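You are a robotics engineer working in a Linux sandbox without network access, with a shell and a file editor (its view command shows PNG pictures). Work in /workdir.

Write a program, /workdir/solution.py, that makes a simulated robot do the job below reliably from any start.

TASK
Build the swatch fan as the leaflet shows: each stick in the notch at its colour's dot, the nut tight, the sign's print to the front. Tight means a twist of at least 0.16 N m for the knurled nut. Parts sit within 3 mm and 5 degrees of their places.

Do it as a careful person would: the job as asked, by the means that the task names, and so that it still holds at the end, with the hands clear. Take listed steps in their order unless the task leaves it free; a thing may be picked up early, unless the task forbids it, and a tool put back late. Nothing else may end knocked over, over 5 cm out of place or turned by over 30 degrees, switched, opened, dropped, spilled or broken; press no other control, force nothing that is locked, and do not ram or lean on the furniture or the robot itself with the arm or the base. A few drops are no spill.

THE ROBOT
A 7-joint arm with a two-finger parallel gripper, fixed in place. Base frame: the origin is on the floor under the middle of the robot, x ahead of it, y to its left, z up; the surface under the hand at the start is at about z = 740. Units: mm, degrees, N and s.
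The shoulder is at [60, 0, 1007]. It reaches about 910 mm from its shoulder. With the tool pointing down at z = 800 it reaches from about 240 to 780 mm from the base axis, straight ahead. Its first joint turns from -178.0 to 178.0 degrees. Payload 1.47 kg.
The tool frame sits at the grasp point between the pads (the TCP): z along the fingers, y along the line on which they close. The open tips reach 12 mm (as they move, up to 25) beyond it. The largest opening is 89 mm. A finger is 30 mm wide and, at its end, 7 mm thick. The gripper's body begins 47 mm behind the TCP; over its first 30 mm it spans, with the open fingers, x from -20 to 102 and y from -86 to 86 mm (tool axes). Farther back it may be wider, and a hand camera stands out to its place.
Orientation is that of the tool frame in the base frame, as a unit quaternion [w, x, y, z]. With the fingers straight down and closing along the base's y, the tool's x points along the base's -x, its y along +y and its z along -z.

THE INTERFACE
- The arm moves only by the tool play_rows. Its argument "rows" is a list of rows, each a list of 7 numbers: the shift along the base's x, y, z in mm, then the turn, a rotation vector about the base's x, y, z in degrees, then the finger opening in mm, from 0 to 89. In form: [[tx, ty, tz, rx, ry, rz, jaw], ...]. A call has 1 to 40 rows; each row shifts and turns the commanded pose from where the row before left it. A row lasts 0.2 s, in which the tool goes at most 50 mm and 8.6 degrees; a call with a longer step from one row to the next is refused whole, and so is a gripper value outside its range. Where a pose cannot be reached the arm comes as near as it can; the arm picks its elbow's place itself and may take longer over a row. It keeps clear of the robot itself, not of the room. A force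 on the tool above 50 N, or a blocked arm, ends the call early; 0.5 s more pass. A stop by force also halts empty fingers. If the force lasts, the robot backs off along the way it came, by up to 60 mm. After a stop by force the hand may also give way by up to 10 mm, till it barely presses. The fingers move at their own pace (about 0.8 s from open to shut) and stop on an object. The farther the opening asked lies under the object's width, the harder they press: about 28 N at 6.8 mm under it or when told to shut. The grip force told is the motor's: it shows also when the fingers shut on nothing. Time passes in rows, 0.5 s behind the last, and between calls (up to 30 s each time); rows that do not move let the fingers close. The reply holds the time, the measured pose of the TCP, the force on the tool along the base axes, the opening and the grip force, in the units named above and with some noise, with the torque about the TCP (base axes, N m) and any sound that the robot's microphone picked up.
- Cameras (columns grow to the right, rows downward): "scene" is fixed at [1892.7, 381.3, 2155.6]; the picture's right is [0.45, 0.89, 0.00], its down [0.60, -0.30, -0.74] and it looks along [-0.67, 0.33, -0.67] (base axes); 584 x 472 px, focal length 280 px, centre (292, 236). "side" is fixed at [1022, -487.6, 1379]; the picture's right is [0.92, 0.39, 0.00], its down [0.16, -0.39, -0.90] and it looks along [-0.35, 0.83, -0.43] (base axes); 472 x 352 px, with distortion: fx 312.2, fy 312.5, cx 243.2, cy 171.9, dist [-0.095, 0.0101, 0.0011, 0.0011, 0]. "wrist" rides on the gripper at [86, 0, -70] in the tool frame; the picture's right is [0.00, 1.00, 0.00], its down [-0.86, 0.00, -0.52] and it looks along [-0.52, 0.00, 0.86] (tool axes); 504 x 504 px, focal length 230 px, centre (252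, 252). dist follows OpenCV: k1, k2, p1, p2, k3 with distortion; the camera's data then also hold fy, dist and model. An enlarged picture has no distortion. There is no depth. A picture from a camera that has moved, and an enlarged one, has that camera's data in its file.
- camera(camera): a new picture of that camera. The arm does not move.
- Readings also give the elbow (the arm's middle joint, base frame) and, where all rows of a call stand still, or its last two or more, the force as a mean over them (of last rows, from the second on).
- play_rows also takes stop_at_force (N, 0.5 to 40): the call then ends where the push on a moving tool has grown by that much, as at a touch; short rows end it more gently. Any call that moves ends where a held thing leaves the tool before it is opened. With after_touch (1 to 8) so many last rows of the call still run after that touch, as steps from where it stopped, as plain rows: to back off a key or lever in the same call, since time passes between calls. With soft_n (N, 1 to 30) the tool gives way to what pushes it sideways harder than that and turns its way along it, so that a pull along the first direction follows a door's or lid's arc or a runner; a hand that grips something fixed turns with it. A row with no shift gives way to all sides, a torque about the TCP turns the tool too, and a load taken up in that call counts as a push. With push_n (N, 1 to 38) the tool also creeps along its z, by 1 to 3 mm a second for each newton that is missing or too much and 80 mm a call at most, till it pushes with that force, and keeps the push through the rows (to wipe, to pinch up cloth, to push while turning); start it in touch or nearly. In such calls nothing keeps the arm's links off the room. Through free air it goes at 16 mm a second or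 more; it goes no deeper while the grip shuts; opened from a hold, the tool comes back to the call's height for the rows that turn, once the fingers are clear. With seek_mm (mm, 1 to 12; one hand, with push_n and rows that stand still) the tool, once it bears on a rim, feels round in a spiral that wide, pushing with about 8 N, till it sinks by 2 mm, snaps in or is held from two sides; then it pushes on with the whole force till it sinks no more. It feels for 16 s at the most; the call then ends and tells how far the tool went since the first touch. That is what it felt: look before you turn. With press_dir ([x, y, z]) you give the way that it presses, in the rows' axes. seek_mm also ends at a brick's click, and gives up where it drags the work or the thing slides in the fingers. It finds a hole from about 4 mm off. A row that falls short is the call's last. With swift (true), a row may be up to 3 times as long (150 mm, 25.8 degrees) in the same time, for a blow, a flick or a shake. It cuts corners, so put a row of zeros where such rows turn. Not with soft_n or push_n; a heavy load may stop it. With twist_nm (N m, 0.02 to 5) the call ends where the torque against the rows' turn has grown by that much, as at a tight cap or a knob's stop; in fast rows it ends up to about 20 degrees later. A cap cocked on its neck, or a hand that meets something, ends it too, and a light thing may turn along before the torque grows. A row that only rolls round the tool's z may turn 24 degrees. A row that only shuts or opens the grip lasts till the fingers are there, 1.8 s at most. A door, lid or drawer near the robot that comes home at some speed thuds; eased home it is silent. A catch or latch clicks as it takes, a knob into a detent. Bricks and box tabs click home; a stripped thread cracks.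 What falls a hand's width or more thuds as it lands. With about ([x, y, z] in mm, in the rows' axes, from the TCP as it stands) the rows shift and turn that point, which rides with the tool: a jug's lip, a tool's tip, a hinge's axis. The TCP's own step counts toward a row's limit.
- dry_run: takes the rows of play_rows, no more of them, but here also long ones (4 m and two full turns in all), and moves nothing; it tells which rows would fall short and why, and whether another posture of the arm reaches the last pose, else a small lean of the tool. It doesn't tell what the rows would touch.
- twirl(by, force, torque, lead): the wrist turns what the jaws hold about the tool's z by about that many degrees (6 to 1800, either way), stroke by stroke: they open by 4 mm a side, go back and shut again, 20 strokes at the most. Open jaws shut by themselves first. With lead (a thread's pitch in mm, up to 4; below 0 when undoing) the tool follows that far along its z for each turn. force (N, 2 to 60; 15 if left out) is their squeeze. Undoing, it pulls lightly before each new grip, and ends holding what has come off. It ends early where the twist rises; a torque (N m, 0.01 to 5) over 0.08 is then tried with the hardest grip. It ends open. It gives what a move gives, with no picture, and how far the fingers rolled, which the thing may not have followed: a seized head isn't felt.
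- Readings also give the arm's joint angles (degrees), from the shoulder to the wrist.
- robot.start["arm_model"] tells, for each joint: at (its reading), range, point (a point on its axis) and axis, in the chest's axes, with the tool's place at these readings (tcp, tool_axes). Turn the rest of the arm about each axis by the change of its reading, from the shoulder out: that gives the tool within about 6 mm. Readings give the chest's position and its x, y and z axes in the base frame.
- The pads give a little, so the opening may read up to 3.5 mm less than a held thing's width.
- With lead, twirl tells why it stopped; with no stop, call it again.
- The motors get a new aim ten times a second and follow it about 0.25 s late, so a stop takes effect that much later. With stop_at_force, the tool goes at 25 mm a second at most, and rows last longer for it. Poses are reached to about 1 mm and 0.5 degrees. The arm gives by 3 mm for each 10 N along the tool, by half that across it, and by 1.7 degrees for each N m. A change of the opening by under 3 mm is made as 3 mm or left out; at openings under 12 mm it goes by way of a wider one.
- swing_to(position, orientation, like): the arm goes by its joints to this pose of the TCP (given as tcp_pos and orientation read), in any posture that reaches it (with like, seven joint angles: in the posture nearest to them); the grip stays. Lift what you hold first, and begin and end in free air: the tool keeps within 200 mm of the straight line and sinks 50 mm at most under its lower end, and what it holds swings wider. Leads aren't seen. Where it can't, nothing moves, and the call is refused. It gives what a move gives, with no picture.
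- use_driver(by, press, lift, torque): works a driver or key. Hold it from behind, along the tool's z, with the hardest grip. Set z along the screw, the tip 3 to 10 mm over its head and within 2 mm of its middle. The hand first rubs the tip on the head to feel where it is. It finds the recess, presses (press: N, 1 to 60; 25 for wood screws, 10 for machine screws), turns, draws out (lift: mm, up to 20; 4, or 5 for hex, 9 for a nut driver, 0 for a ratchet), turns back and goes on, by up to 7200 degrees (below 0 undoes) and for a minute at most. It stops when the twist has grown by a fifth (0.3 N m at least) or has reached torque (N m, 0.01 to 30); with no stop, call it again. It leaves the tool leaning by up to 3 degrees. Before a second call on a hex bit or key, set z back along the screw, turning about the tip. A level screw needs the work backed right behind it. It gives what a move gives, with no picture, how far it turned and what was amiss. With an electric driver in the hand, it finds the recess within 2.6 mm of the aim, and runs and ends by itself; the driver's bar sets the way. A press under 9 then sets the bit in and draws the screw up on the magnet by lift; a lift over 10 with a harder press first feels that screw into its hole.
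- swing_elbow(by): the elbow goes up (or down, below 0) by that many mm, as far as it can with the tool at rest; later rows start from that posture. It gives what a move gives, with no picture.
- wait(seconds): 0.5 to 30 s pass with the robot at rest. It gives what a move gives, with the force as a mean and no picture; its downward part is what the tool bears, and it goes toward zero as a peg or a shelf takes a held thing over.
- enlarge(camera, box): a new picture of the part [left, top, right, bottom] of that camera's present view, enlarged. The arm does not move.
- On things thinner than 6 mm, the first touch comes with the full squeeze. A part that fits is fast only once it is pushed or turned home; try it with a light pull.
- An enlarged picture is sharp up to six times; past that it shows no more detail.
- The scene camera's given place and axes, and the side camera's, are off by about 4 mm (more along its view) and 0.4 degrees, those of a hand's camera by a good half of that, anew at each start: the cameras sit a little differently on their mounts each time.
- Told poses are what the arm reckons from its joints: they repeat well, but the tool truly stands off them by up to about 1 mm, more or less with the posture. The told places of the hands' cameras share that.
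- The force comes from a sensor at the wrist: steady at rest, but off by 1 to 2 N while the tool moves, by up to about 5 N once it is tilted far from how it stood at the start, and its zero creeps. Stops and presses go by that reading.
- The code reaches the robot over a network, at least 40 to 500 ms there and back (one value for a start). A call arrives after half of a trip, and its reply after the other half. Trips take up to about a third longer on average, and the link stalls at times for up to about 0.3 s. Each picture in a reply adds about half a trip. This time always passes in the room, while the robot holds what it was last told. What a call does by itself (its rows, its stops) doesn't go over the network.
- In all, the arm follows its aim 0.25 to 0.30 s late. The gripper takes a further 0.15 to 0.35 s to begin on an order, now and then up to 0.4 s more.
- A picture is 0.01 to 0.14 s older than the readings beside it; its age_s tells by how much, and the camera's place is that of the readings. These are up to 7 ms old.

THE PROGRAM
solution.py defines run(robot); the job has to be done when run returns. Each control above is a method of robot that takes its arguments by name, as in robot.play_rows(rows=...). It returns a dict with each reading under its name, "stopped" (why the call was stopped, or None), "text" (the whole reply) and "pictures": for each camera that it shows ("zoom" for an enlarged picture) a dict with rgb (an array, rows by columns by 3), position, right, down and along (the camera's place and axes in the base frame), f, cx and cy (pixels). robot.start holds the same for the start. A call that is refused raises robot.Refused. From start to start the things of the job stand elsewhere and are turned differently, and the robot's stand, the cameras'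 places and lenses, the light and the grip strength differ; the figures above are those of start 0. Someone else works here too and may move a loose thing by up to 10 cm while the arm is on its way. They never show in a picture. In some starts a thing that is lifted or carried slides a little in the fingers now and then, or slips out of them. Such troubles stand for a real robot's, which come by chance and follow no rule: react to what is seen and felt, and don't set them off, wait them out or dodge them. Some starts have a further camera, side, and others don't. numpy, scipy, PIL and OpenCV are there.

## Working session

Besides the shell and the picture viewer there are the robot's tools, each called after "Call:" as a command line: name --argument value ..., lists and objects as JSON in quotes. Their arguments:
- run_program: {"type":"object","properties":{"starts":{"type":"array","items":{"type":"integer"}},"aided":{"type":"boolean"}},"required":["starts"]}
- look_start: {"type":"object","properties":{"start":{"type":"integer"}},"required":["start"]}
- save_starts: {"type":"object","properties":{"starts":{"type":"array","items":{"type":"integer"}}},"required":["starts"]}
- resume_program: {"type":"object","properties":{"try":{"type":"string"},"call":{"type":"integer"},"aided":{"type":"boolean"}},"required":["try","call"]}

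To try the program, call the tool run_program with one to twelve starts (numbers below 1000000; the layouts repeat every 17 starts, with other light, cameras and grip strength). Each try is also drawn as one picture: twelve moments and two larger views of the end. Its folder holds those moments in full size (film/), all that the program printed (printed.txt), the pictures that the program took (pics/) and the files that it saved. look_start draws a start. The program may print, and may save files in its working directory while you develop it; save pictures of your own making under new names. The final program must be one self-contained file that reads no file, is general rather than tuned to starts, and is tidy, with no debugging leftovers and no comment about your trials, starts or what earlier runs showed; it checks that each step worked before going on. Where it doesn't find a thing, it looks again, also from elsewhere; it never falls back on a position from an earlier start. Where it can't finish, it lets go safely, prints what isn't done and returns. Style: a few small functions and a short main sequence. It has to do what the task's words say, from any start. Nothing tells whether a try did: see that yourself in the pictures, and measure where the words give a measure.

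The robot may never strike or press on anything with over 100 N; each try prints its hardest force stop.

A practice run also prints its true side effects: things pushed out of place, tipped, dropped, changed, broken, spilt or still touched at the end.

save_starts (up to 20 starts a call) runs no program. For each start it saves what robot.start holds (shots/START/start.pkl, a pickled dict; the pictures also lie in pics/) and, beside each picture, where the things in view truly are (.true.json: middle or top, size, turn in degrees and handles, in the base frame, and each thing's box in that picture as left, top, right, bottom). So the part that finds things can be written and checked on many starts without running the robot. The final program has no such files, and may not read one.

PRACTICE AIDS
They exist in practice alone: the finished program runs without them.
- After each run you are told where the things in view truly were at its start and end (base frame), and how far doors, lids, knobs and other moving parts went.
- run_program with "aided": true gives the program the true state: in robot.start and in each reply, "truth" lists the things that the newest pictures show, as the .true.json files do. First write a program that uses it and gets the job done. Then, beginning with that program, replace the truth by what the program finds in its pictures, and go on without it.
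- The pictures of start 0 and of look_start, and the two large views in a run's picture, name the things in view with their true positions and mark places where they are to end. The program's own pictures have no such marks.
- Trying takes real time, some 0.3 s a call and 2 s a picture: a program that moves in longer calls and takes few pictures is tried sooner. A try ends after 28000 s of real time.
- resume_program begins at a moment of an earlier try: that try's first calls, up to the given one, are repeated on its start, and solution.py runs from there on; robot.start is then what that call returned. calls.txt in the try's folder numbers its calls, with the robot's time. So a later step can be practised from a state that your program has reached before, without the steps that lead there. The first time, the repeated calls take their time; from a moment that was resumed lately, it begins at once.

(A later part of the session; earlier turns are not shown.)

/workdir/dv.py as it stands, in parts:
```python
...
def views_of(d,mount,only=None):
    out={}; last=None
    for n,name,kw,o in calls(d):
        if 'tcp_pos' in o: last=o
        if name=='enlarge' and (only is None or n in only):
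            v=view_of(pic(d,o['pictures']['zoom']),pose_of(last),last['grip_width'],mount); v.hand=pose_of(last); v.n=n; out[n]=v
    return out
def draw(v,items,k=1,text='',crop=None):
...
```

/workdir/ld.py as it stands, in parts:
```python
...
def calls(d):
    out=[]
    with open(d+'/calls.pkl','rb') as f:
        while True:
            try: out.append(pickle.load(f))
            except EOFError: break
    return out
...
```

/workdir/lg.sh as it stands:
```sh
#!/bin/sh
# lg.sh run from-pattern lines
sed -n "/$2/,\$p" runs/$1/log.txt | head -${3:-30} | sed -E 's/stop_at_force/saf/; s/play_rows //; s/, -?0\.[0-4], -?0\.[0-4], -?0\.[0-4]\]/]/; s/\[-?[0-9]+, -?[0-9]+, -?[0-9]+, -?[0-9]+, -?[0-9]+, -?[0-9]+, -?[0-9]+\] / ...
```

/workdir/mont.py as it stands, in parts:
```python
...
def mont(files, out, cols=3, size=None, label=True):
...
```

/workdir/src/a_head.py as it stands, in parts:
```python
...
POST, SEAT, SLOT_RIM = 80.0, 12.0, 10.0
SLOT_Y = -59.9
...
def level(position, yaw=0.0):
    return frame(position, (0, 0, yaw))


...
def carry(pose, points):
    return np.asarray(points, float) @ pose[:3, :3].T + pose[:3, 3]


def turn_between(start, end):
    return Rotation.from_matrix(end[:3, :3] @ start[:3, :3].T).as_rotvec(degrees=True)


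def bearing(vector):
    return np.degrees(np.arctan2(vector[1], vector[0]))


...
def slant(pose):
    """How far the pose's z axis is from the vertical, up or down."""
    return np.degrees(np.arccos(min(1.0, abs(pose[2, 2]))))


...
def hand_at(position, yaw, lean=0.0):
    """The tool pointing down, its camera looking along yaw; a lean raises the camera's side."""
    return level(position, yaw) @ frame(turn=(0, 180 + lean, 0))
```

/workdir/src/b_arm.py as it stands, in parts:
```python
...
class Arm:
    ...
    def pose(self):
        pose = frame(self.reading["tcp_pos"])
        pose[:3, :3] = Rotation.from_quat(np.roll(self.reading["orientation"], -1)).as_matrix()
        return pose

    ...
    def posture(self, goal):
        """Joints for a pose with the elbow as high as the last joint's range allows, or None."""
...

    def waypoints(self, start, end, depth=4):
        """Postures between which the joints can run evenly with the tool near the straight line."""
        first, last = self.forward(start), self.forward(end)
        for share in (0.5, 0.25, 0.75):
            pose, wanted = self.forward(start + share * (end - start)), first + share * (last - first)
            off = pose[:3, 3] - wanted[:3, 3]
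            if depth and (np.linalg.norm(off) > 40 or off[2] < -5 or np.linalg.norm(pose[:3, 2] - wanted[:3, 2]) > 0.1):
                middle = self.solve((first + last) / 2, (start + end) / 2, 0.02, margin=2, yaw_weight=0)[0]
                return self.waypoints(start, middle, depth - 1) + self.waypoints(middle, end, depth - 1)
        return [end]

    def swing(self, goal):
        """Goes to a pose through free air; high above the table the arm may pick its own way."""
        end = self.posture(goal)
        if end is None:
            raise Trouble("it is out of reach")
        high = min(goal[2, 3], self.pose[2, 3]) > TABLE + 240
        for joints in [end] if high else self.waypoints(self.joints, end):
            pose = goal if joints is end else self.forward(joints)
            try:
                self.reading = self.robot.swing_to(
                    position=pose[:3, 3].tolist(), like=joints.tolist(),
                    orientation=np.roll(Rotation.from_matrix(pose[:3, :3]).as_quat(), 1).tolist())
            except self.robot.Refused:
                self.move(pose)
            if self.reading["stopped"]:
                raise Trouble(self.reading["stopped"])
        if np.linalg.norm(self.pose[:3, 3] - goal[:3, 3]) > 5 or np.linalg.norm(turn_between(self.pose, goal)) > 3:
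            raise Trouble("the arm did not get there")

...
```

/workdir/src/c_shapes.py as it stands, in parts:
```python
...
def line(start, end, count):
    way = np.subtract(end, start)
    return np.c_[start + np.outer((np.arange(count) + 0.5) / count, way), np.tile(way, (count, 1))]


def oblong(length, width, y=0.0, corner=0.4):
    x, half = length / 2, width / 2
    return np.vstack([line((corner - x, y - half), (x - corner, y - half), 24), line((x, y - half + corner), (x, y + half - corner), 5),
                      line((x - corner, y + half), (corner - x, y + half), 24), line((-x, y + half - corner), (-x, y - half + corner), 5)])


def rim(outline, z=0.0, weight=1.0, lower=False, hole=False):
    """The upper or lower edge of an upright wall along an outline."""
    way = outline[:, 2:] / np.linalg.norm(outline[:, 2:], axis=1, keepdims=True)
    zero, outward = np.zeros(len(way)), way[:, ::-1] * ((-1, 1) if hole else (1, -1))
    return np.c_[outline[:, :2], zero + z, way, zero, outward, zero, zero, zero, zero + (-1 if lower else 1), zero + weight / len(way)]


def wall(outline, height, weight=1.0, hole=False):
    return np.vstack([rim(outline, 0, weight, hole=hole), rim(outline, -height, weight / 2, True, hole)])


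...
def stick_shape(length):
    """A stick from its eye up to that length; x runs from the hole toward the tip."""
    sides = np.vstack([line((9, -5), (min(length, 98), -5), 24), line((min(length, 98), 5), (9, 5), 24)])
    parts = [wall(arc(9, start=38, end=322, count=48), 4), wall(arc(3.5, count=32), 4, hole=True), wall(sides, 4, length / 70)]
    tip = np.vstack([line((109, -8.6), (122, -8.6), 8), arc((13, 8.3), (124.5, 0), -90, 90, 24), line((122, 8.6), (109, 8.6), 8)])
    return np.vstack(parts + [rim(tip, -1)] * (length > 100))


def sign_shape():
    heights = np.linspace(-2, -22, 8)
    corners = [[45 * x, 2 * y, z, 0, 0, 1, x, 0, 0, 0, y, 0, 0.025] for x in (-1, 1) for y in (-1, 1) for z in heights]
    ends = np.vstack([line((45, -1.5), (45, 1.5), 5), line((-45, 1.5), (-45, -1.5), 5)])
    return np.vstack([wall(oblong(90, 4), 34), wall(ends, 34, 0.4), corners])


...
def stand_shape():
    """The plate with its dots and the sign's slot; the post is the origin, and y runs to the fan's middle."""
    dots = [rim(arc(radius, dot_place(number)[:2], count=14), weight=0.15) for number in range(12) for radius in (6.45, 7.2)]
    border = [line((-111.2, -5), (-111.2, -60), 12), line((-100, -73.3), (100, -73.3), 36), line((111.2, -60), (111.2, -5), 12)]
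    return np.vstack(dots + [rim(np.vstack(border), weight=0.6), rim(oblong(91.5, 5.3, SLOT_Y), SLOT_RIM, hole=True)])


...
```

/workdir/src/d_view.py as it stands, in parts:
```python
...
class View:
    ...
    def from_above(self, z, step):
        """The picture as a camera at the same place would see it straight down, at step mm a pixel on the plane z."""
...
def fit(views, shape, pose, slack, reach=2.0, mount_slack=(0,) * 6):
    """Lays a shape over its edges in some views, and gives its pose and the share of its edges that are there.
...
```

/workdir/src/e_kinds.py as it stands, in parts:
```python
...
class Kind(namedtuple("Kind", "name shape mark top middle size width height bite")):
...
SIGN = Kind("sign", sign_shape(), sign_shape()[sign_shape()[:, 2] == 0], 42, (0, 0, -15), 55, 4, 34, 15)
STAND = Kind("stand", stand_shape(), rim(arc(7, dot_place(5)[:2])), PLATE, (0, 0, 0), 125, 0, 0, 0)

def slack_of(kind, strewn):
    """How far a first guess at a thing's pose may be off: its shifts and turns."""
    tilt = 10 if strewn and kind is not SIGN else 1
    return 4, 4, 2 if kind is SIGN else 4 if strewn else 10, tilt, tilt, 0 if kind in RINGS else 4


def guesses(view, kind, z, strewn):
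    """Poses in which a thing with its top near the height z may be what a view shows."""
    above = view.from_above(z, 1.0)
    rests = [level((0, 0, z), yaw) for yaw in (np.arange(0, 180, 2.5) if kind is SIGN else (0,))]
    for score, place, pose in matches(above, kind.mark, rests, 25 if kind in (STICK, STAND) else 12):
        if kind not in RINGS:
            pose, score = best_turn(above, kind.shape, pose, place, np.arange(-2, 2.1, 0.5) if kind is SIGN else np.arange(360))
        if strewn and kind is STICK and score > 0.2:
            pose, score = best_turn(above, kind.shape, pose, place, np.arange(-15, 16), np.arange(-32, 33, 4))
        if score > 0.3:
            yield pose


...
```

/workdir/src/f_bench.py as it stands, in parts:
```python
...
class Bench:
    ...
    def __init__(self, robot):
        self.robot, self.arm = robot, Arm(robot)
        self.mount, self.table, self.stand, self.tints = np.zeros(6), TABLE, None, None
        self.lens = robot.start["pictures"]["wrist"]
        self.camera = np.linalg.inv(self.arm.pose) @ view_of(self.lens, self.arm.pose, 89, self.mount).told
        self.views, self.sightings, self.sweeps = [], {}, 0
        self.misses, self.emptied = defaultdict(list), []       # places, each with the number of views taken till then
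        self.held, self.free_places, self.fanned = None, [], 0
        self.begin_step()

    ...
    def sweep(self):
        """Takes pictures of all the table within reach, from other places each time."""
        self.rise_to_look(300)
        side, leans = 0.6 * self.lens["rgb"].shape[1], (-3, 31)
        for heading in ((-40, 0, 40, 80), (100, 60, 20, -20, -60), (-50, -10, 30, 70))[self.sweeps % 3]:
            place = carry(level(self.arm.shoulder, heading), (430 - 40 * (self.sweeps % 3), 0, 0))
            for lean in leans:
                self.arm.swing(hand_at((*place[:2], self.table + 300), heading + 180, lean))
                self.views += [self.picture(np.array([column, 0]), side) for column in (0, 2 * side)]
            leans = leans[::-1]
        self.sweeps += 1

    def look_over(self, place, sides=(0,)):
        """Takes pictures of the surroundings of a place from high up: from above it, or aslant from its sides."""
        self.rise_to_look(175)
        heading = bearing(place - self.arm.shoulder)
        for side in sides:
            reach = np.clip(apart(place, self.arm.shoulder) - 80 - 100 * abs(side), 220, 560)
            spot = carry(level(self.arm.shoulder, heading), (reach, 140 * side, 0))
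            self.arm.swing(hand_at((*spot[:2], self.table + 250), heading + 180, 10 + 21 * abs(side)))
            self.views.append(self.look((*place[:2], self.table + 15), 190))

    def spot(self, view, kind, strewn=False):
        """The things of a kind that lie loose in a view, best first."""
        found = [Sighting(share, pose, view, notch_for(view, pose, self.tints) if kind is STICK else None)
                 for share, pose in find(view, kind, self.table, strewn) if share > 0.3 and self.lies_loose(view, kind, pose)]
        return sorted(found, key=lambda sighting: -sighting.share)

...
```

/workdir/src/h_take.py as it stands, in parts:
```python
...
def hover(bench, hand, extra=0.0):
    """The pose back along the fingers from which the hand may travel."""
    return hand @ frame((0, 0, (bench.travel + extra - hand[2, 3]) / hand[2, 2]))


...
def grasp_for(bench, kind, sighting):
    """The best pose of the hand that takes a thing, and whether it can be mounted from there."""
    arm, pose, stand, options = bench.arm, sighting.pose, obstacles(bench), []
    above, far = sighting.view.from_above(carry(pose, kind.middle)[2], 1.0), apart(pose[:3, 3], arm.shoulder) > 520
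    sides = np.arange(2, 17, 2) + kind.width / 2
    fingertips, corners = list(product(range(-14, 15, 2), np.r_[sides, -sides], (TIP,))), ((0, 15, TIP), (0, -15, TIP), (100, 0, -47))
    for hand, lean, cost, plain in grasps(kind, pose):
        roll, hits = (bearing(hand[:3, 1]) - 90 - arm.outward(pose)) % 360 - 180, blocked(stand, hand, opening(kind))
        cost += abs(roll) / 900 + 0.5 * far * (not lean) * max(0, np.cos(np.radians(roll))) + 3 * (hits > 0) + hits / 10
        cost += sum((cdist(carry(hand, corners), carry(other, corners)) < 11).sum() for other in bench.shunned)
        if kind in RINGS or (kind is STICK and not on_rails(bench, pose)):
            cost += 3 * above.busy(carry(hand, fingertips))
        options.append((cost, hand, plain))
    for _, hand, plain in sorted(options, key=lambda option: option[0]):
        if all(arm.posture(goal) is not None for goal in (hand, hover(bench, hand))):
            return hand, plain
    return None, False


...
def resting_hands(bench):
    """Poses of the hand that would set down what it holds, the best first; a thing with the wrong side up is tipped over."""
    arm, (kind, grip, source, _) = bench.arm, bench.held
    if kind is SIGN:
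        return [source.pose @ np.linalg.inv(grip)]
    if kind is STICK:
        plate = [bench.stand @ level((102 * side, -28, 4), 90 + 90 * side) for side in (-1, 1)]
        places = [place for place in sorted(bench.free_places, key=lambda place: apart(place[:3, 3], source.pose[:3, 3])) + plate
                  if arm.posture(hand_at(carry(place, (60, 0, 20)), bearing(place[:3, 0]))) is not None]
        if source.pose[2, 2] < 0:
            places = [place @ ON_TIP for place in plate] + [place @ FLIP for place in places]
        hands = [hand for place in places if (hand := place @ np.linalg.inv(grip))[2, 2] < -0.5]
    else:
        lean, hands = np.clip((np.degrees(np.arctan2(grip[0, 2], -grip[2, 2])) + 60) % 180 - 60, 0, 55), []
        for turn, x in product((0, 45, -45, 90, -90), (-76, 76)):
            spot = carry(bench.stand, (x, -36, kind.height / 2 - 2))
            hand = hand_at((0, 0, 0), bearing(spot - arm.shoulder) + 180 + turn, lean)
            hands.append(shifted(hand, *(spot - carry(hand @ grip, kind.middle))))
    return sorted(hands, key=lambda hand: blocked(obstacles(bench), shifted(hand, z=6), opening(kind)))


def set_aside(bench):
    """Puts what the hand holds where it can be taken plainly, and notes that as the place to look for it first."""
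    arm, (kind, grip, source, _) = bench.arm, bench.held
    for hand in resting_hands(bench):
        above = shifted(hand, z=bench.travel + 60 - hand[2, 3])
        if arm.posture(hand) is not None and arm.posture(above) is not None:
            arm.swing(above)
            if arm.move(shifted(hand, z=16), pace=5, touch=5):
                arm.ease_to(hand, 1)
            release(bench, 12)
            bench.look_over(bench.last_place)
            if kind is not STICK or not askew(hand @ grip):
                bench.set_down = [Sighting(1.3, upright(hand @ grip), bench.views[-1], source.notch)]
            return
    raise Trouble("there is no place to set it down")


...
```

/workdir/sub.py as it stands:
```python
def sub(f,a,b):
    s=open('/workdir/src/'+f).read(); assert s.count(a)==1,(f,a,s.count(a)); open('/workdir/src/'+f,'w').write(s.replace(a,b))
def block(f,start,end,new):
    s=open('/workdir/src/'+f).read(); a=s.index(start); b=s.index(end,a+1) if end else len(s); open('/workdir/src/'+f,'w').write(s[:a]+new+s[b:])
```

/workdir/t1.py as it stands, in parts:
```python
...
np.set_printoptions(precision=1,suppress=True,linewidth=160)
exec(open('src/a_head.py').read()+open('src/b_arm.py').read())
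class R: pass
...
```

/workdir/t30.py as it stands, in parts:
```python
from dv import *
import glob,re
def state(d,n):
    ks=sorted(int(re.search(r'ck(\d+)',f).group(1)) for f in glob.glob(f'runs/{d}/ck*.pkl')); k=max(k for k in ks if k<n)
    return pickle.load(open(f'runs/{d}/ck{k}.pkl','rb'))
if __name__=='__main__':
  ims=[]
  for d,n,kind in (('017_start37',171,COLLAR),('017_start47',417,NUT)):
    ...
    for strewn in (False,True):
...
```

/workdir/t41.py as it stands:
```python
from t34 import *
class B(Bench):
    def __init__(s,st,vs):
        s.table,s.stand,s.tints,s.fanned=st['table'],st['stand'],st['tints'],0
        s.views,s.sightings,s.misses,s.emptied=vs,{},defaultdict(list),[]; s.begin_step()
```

View /workdir/v/a.png

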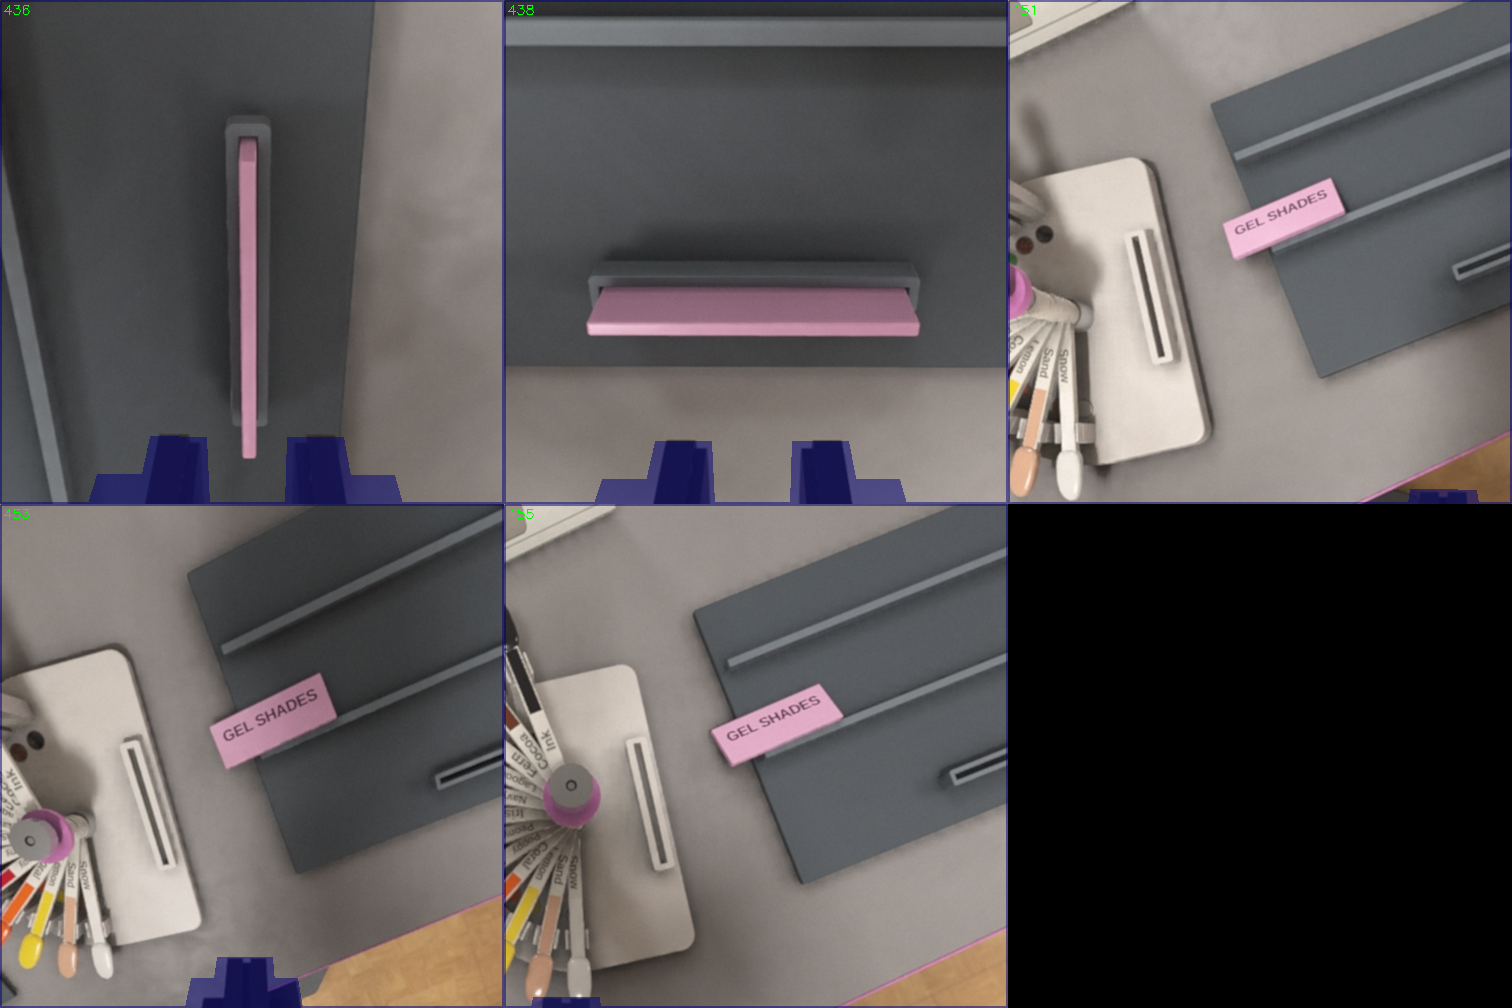

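```bash
cd /workdir && ./lg.sh 023_start68 "== the collar$" 40 170 | grep -v "pic$" | head -26; echo; ./lg.sh 023_start74 "== the red stick$" 75 170 | grep -v "pic$" | sed -n '4,32p'
```

```text
== the collar
guess 0.91 [145.89 510.56 759.14] 0 True
#43 76.1s swing_to {} [145.6, 510.7, 875.4] F [0.3, 0.2, -0.1] w 0.0 21.8 
#44 77.9s {(2, [0.0, 0.0, 0.0], 34.0)} [145.6, 510.5, 875.1] F [0.2, 0.1, 0.0] w 33.9 0.1 
sight collar None [145.88 510.57 753.14] [(0.83, array([145.96, 510.24, 759.34]), 0.0, 0)]
#46 82.3s {(16, [0.4, -0.3, -76.6], 34.0), 'saf': 5} [145.8, 510.7, 798.0] F [0.3, 0.2, 0.2] w 33.9 0.0 
#47 85.3s {(13, [0.2, -0.5, -19.5], 34.0), 'saf': 3} [145.6, 511.0, 784.5] F [0.0, 0.0, 1.3] w 33.9 0.0 stopped in row 11: touch
#48 86.5s {(4, [0.4, -0.8, -6.0], 34.0), 'saf': 3} [145.7, 511.1, 784.4] F [-0.2, 0.1, 0.5] w 33.9 0.0 stopped in row 3: touch
TROUBLE the collar something is in the fingers' way
#49 88.1s {(4, [0.0, 0.0, 110.4], 34.0)} [145.7, 510.5, 894.2] F [0.0, 0.2, -0.8] w 33.9 0.1 
#50 89.0s {(1, [0.0, 0.0, 20.4], 34.0)} [146.1, 510.4, 915.6] F [0.3, 0.0, -0.4] w 33.9 0.1 
#51 90.8s {(2, [0.0, 0.0, 0.0], 0.0)} [146.1, 510.6, 915.9] F [0.1, 0.1, -0.4] w 0.0 22.3 
#52 92.5s swing_to {} [200.5, 409.6, 952.6] F [0.4, 0.7, -0.5] w 0.0 22.6 
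#53 94.0s swing_to {} [254.0, 309.3, 989.7] F [0.4, 0.5, -1.1] w 0.0 22.7 
#55 96.7s swing_to {} [133.6, 431.4, 989.5] F [0.2, 0.2, -0.6] w 0.0 22.5 
#57 swing_to {'position': [-21.991676299735502, 355.9957623731131, 989.5999999999999], 'like': [89.8016383271892, -43.836804899215515, 18.9595766529443, 159.6416410305845
#58 100.5s {(6, [-155.6, -75.4, 0.1, 20.6, -3.7, -0.0], 0.0)} [-22.6, 355.3, 990.3] F [0.3, 0.5, -0.9] w 0.0 23.0 
guess 0.88 [175.35 517.38 758.16] 0 True
#60 104.5s swing_to {} [75.5, 436.2, 932.8] F [0.2, 0.3, -0.5] w 0.0 22.9 
#61 106.8s swing_to {} [174.5, 516.9, 874.5] F [0.1, 0.0, -0.2] w 0.0 22.2 
#62 108.6s {(2, [0.0, 0.0, 0.0], 34.0)} [175.8, 517.6, 874.6] F [0.0, 0.1, -0.2] w 33.9 0.2 
#64 111.7s swing_to {} [175.8, 517.6, 874.7] F [0.2, 0.2, -0.3] w 33.9 0.1 
sight collar None [175.35 517.39 752.16] [(0.89, array([175.8 , 516.67, 759.46]), -0.0, 0), (0.89, array([175.8 , 516.67, 759.46]), -0.0, 0)]
#66 115.9s swing_to {} [175.7, 517.1, 874.7] F [0.0, 0.0, -0.3] w 33.9 0.0 
#67 119.9s {(16, [0.1, -0.4, -76.0], 34.0), 'saf': 5} [176.0, 516.3, 797.6] F [0.0, 0.3, -0.2] w 33.9 0.1 
#68 123.1s {(12, [-0.2, 0.4, -18.9], 34.0), 'saf': 3} [175.9, 516.4, 778.6] F [0.0, 0.2, -0.1] w 33.9 0.1 

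#167 276.2s {(2, [0.0, 0.0, 0.0], 22.0)} [664.2, 110.2, 875.0] F [-0.4, 0.2, 0.4] w 22.0 0.1 
sight stick 4 [671.45 118.55 761.92] [(0.95, array([631.26,  70.97, 760.6 ]), 49.8, 0)]
#169 280.2s {(16, [0.6, 0.5, -75.2], 22.0), 'saf': 5} [664.3, 110.0, 799.5] F [0.0, 0.0, 0.2] w 22.0 0.0 
#170 283.4s {(13, [0.5, 0.7, -19.2], 22.0), 'saf': 3} [664.6, 111.2, 780.2] F [0.0, 0.4, 0.2] w 22.0 0.0 
#171 285.6s {(2, [0.0, 0.0, 0.0], 2.0)} [664.6, 111.2, 780.3] F [0.1, 0.2, 0.2] w 10.1 23.9 
#172 287.0s {(4, [0.0, 0.0, 16.0], 2.0)} [664.5, 111.2, 796.7] F [0.5, 0.3, -0.2] w 10.1 23.6 
#173 288.2s {(3, [0.3, -0.0, 78.3], 2.0)} [664.2, 111.8, 874.1] F [0.0, 0.2, -0.5] w 10.1 23.5 
#174 292.4s swing_to {} [374.5, 213.8, 874.0] F [0.0, 0.2, 0.4] w 10.1 24.3 
  held 0.82 [-0.36  0.07  0.85] [ 0.    1.09 -0.12]
  stand 0.54 [0.03 0.11 0.  ] -0.0
#177 294.1s {(3, [0.4, 0.3, -8.4, -1.0, 0.4, 0.1], 2.0)} [375.4, 214.0, 865.0] F [0.1, 0.1, -0.3] w 10.1 23.8 
#178 295.1s {(2, [-0.5, 0.1, -4.4], 2.0)} [374.5, 214.4, 860.6] F [0.1, 0.1, 0.2] w 10.1 23.5 
#179 296.9s {(9, [0.4, -0.3, -9.0], 2.0), 'saf': 2.5} [375.0, 214.6, 857.5] F [-0.3, -0.3, 0.3] w 10.1 24.4 stopped in row 6: touch
  entry -0.1 [0.08 0.48 5.85] [-0.3, -0.3, 0.3]
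#180 298.3s {(4, [0.0, 0.0, 16.1], 2.0)} [375.0, 214.7, 874.0] F [-0.2, 0.3, 0.1] w 10.1 24.0 
  held 0.82 [ 0.36 -0.   -0.17] [-0.    0.09  0.05]
  stand 0.53 [ 0.14 -0.12  0.  ] 0.02
#183 299.9s {(3, [0.2, -0.3, -8.1, 0.2, -0.2, -0.5], 2.0)} [375.0, 214.7, 865.2] F [-0.3, 0.0, 0.1] w 10.1 23.4 
#184 300.9s {(2, [0.2, -0.3, -4.3], 2.0)} [375.3, 213.3, 860.6] F [0.0, 0.2, 0.1] w 10.1 24.2 
#185 303.4s {(9, [-0.1, 1.1, -8.7], 2.0), 'saf': 2.5} [375.0, 215.0, 852.5] F [-0.1, -0.1, -0.2] w 10.1 23.6 
  entry -5.4 [-0.18  0.63  0.6 ] [-0.1, -0.1, -0.2]
#186 304.7s {(8, [0.2, -0.6, -36.1], 2.0), 'saf': 6} [375.4, 214.9, 842.9] F [-0.3, -0.3, 0.0] w 10.1 24.2 stopped in row 4: touch
#187 305.7s {(22, [-0.2, -0.5, -34.5], 2.0), 'saf': 3} [375.4, 214.8, 842.7] F [-0.2, 0.1, 0.9] w 10.1 23.6 stopped in row 2: touch
#188 306.8s {(22, [-0.2, -0.4, -34.3], 2.0), 'saf': 3} [375.4, 214.8, 842.8] F [0.4, 0.1, 0.1] w 10.1 24.1 stopped in row 3: touch
#189 307.8s {(22, [-0.2, -0.4, -34.4], 2.0), 'saf': 3} [375.4, 214.8, 842.6] F [-0.1, 0.1, -0.4] w 10.1 24.0 stopped in row 2: touch
  down [ 0.22  0.43 34.17] [-0.1, 0.1, -0.4]
TROUBLE the red stick it does not go down to its place
#190 308.8s {(2, [0.0, 0.0, 52.4], 2.0)} [374.7, 214.1, 895.0] F [0.4, 0.5, 0.0] w 10.1 24.2 
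#191 313.4s swing_to {} [665.1, 110.6, 934.8] F [0.1, 0.6, 0.1] w 10.1 24.0 
```

```bash
cd /workdir && grep -B4 "^sight sign None \[ *37[0-9].* -36" runs/023_start75/log.txt | grep "enlarge\|sight" | cut -c1-150 | head -12
```

```text
#436 enlarge {'box': [167, 129, 336, 298]}
#438 enlarge {'box': [166, 127, 335, 296]}
sight sign None [ 375.77 -362.77  766.15] [(0.9, array([ 375.68, -362.7 ,  781.34]), 86.5, 1), (0.9, array([ 375.68, -362.7 ,  781.34]), 86.5, 1)]
#532 enlarge {'box': [167, 129, 335, 297]}
#534 enlarge {'box': [167, 128, 336, 297]}
sight sign None [ 370.45 -364.83  765.86] [(0.42, array([ 381.97, -365.37,  780.89]), 86.5, 2), (0.38, array([ 374.15, -373.09,  779.93]), 86.7, 1)]
#541 enlarge {'box': [166, 128, 338, 300]}
#543 enlarge {'box': [167, 130, 339, 302]}
sight sign None [ 374.83 -362.48  770.62] [(0.36, array([ 382.68, -365.11,  781.27]), 86.5, 1), (0.36, array([ 374.8 , -372.93,  781.1 ]), 86.5, 2)]
#590 enlarge {'box': [166, 130, 337, 301]}
#592 enlarge {'box': [166, 129, 338, 301]}
sight sign None [ 375.25 -361.84  770.39] [(0.34, array([ 382.71, -365.32,  782.48]), 86.5, 1), (0.34, array([ 381.46, -364.84,  780.36]), 84.2, 1)]
```

```bash
cd /workdir && cat > t45.py <<'E'
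from t30 import *
d='023_start75'; st=state(d,440); vs=views_of('runs/'+d,st['mount'],(541,543,590,592)); V=list(vs.values()); print(st['table'])
res=[]
for L,W in product((91,92,93,94),(4.6,5,5.4,5.8,6.2,6.6)):
    sh=rim(oblong(L,W),hole=True)
    p,s=max((fit(V,sh,level((375.7,-362.7,z),86.5),(2,2,3,0,0,1)) for z in (754,757,760)),key=lambda r:r[1]); res.append((s,L,W,p))
res.sort(key=lambda r:-r[0])
for s,L,W,p in res[:6]: print(round(s,2),L,W,p[:3,3],bearing(p[:3,0]))
s,L,W,p=res[0]
mont([draw(v,[(rim(oblong(L,W),hole=True),p)][:n%2],1,str(n)) for n,v in vs.items()],'v/a.png',4)
E
python3 t45.py
```

```text
739.5999999999999
0.82 92 5 [ 375.78 -362.75  760.04] 86.40458879134117
0.79 92 4.6 [ 375.77 -362.71  759.63] 86.4000381351009
0.75 94 5 [ 375.76 -363.54  759.26] 86.43809059030961
0.75 93 4.6 [ 375.73 -363.18  759.56] 86.40189349130941
0.73 91 5 [ 375.81 -362.95  760.23] 86.4059666995426
0.73 94 4.6 [ 375.69 -363.67  759.55] 86.39700690305966
```

View /workdir/v/a.png

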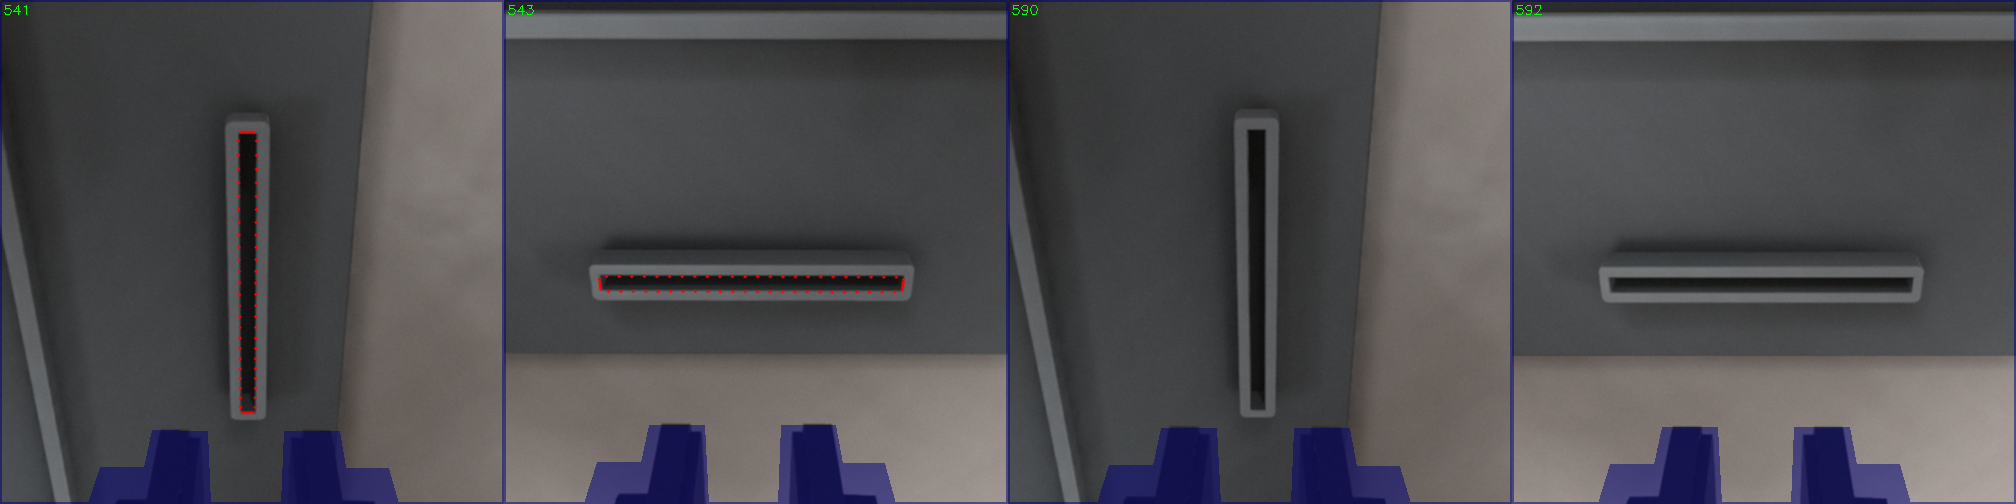

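```bash
cd /workdir && python3 - <<'E'
from sub import *
# looks tolerate falling short
sub('b_arm.py','''    def swing(self, goal):
        """Goes to a pose through free air; high above the table the arm may pick its own way."""''','''    def swing(self, goal, exactly=True):
        """Goes to a pose through free air; high above the table the arm may pick its own way."""''')
sub('b_arm.py','''        if np.linalg.norm(self.pose[:3, 3] - goal[:3, 3]) > 5 or np.linalg.norm(turn_between(self.pose, goal)) > 3:''',
'''        if exactly and (np.linalg.norm(self.pose[:3, 3] - goal[:3, 3]) > 5 or np.linalg.norm(turn_between(self.pose, goal)) > 3):''')
sub('b_arm.py','''    def waypoints(self''','''    def reaches(self, *goals):
        return all(self.posture(goal) is not None for goal in goals)

    def waypoints(self''')
sub('f_bench.py','''heading + 180, lean))
''','''heading + 180, lean), exactly=False)
''')
sub('f_bench.py','''- 80 - 100 * abs(side), 220, 560)''','''- 80 - 100 * abs(side), 220 + 90 * abs(side), 560)''')
sub('f_bench.py','''10 + 21 * abs(side)))
''','''10 + 21 * abs(side)), exactly=False)
''')
sub('f_bench.py','''        self.held, self.free_places, self.fanned = None, [], 0
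''','''        self.held, self.holder, self.free_places, self.fanned = None, None, [], 0
''')
sub('h_take.py','''        if all(arm.posture(goal) is not None for goal in (hand, hover(bench, hand))):''','''        if arm.reaches(hand, hover(bench, hand)):''')
sub('h_take.py','''if arm.posture(hand_at(carry(place, (60, 0, 20)), bearing(place[:3, 0]))) is not None]''','''if arm.reaches(hand_at(carry(place, (60, 0, 20)), bearing(place[:3, 0])))]''')
sub('h_take.py','''        if arm.posture(hand) is not None and arm.posture(above) is not None:''','''        if arm.reaches(hand, above):''')
# fallen sign
block('c_shapes.py','def oblong','def rim','''def sides(length, width, y=0.0):
    x, half = length / 2 - 0.4, width / 2
    return np.vstack([line((-x, y - half), (x, y - half), 24), line((x, y + half), (-x, y + half), 24)])


def ends(length, width, y=0.0):
    x, half, count = length / 2, width / 2 - 0.4, 5 + int(width / 6)
    return np.vstack([line((x, y - half), (x, y + half), count), line((-x, y + half), (-x, y - half), count)])


''')
sub('c_shapes.py','''    ends = np.vstack([line((45, -1.5), (45, 1.5), 5), line((-45, 1.5), (-45, -1.5), 5)])
    return np.vstack([wall(oblong(90, 4), 34), wall(ends, 34, 0.4), corners])''','''    return np.vstack([wall(sides(90, 4), 34, 0.83), wall(ends(90, 4), 34, 0.57), corners])


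def fallen_shape():
    return np.vstack([wall(sides(90, 34), 4), wall(ends(90, 34), 4)])''')
sub('c_shapes.py','''    return np.vstack(dots + [rim(np.vstack(border), weight=0.6), rim(oblong(91.5, 5.3, SLOT_Y), SLOT_RIM, hole=True)])''',
'''    slot = [sides(91.5, 5.3, SLOT_Y), ends(91.5, 5.3, SLOT_Y)]
    return np.vstack(dots + [rim(np.vstack(border), weight=0.6), rim(np.vstack(slot), SLOT_RIM, hole=True)])''')
sub('c_shapes.py','''    sides = np.vstack([line((9, -5)''','''    shank = np.vstack([line((9, -5)''')
sub('c_shapes.py','''wall(sides, 4, length / 70)''','''wall(shank, 4, length / 70)''')
sub('e_kinds.py','''STAND = Kind(''','''FALLEN = Kind("fallen sign", fallen_shape(), fallen_shape()[fallen_shape()[:, 2] == 0], 12, (0, 0, -2), 55, 34, 4, 5)
STAND = Kind(''')
sub('e_kinds.py','''(np.arange(0, 180, 2.5) if kind is SIGN else (0,))]''','''(np.arange(0, 180, 2.5) if oblong else (0,))]''')
sub('e_kinds.py','''np.arange(-2, 2.1, 0.5) if kind is SIGN else''','''np.arange(-2, 2.1, 0.5) if oblong else''')
sub('e_kinds.py','''    above = view.from_above(z, 1.0)
    rests = [level((0, 0, z), yaw) for''','''    above, oblong = view.from_above(z, 1.0), kind in (SIGN, FALLEN)
    rests = [level((0, 0, z), yaw) for''')
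sub('e_kinds.py','''    tilt = 10 if strewn and kind is not SIGN else 1''','''    tilt = 10 if kind is FALLEN or (strewn and kind is not SIGN) else 1''')
E
cat > t46.py <<'E'
from t41 import *
d='023_start75'; st=state(d,440)
ns=[n for n,name,kw,o in calls('runs/'+d) if name=='enlarge' and n>450 and kw['box'][2]-kw['box'][0]>200][:28]
vs=views_of('runs/'+d,st['mount'],ns); b=B(st,list(vs.values())); b.fanned=12; ims=[]
for n,v in vs.items():
    t=time.time(); f=b.spot(v,FALLEN); t1=time.time()-t; g=b.spot(v,FALLEN,True)
    print(n,round(t1,1),round(time.time()-t,1),*[f'{s.share:.2f}{s.pose[:3,3].round().astype(int).tolist()}t{slant(s.pose):.0f}' for s in f[:2]+g[:2]],flush=True)
    if len(ims)<8: ims.append(draw(v,[(FALLEN.shape,s.pose) for s in f[:2]],1,str(n)))
mont(ims,'v/a.png',4)
E
python3 t46.py
```

```text
451 1.8 10.1 0.65[470, -215, 756]t4 0.60[534, -215, 752]t2 0.73[467, -215, 761]t4 0.61[361, -74, 797]t1
453 1.9 10.3 0.88[474, -216, 757]t13 0.73[537, -214, 746]t4 0.88[474, -216, 756]t13 0.88[474, -216, 758]t13
455 1.8 10.1 0.79[473, -213, 760]t14 0.57[536, -211, 750]t1 0.80[472, -211, 763]t15 0.66[539, -217, 743]t3
465 1.8 8.9 0.80[474, -215, 758]t16 0.49[537, -211, 746]t5 0.80[474, -215, 760]t16 0.74[474, -219, 746]t9
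479 1.8 8.8 0.80[473, -215, 759]t15 0.58[405, 131, 752]t3 0.80[473, -214, 760]t16 0.77[474, -218, 746]t8
488 1.4 6.7 0.50[371, -53, 743]t6 0.45[399, -55, 755]t23 0.56[371, -54, 743]t9 0.54[400, -198, 761]t9
497 1.3 6.7 0.59[475, -217, 749]t10 0.49[371, -53, 745]t7 0.60[476, -218, 744]t10 0.56[371, -53, 743]t8
501 1.9 11.1 0.49[77, 305, 753]t1 0.44[64, 241, 752]t7 0.48[75, 311, 762]t1 0.48[79, 300, 745]t1
502 1.7 9.9 0.49[192, 310, 753]t2 0.49[192, 297, 753]t3 0.50[348, 349, 761]t3 0.49[110, 247, 761]t5
504 1.9 10.8
505 1.8 10.9 0.46[291, 556, 752]t1 0.46[263, 528, 751]t2 0.47[268, 531, 744]t2 0.46[257, 524, 761]t1
507 2.1 11.8 0.63[362, 345, 752]t6 0.59[388, 374, 752]t6 0.64[363, 345, 745]t7 0.62[360, 344, 762]t7
508 2.1 12.6 0.54[388, 374, 752]t6 0.51[482, 380, 751]t1 0.58[386, 374, 762]t5 0.56[389, 375, 745]t6
510 1.9 10.8 0.54[209, 336, 754]t0 0.51[211, 183, 751]t2 0.58[210, 337, 760]t0 0.58[208, 331, 744]t7
511 1.8 10.6 0.62[208, 335, 749]t5 0.60[390, 375, 744]t3 0.63[210, 337, 762]t6 0.58[208, 178, 743]t5
513 2.0 11.1 0.62[243, 167, 753]t14 0.52[205, 163, 750]t8 0.72[414, 141, 765]t10 0.57[237, 76, 744]t8
514 1.7 10.1 0.87[474, -216, 756]t16 0.66[445, 169, 751]t8 0.87[474, -211, 761]t16 0.74[472, -227, 746]t14
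516 2.0 11.3 0.50[544, 353, 752]t0 0.48[391, 371, 752]t2 0.66[503, 144, 744]t11 0.51[394, 365, 763]t1
517 2.2 11.8 0.56[838, 144, 745]t9 0.55[709, 133, 755]t5 0.56[715, 133, 745]t3 0.55[707, 133, 759]t7
519 2.1 11.6 0.97[474, -216, 744]t3 0.59[536, -213, 752]t2 0.89[474, -216, 744]t4 0.89[474, -215, 760]t14
520 2.0 11.9 0.93[474, -215, 758]t14 0.67[536, -213, 751]t3 0.93[474, -215, 760]t14 0.88[474, -216, 748]t8
522 1.9 10.2 0.73[473, -216, 755]t3 0.59[244, -79, 751]t11 0.91[473, -216, 749]t7 0.84[474, -216, 760]t2
523 1.9 10.9 0.99[474, -216, 758]t14 0.59[244, -79, 752]t11 0.99[474, -216, 758]t14 0.88[473, -216, 751]t6
525 1.9 10.7 0.58[372, -56, 753]t8 0.52[474, -212, 752]t10 0.75[471, -219, 763]t14 0.62[367, -89, 796]t6
526 1.8 10.8 0.54[355, -414, 752]t5 0.46[208, -373, 753]t8 0.60[356, -413, 745]t5 0.54[355, -413, 762]t4
528 2.2 12.4 0.62[506, -695, 749]t1 0.61[526, -698, 750]t3 0.67[484, -720, 762]t1 0.66[520, -688, 762]t0
529 2.1 12.2 0.56[505, -695, 750]t2 0.55[381, -440, 752]t4 0.63[483, -720, 762]t1 0.58[500, -714, 762]t1
538 1.9 10.3 0.77[473, -215, 757]t14 0.67[238, -275, 754]t6 0.69[477, -211, 746]t11 0.60[235, -274, 745]t4
```

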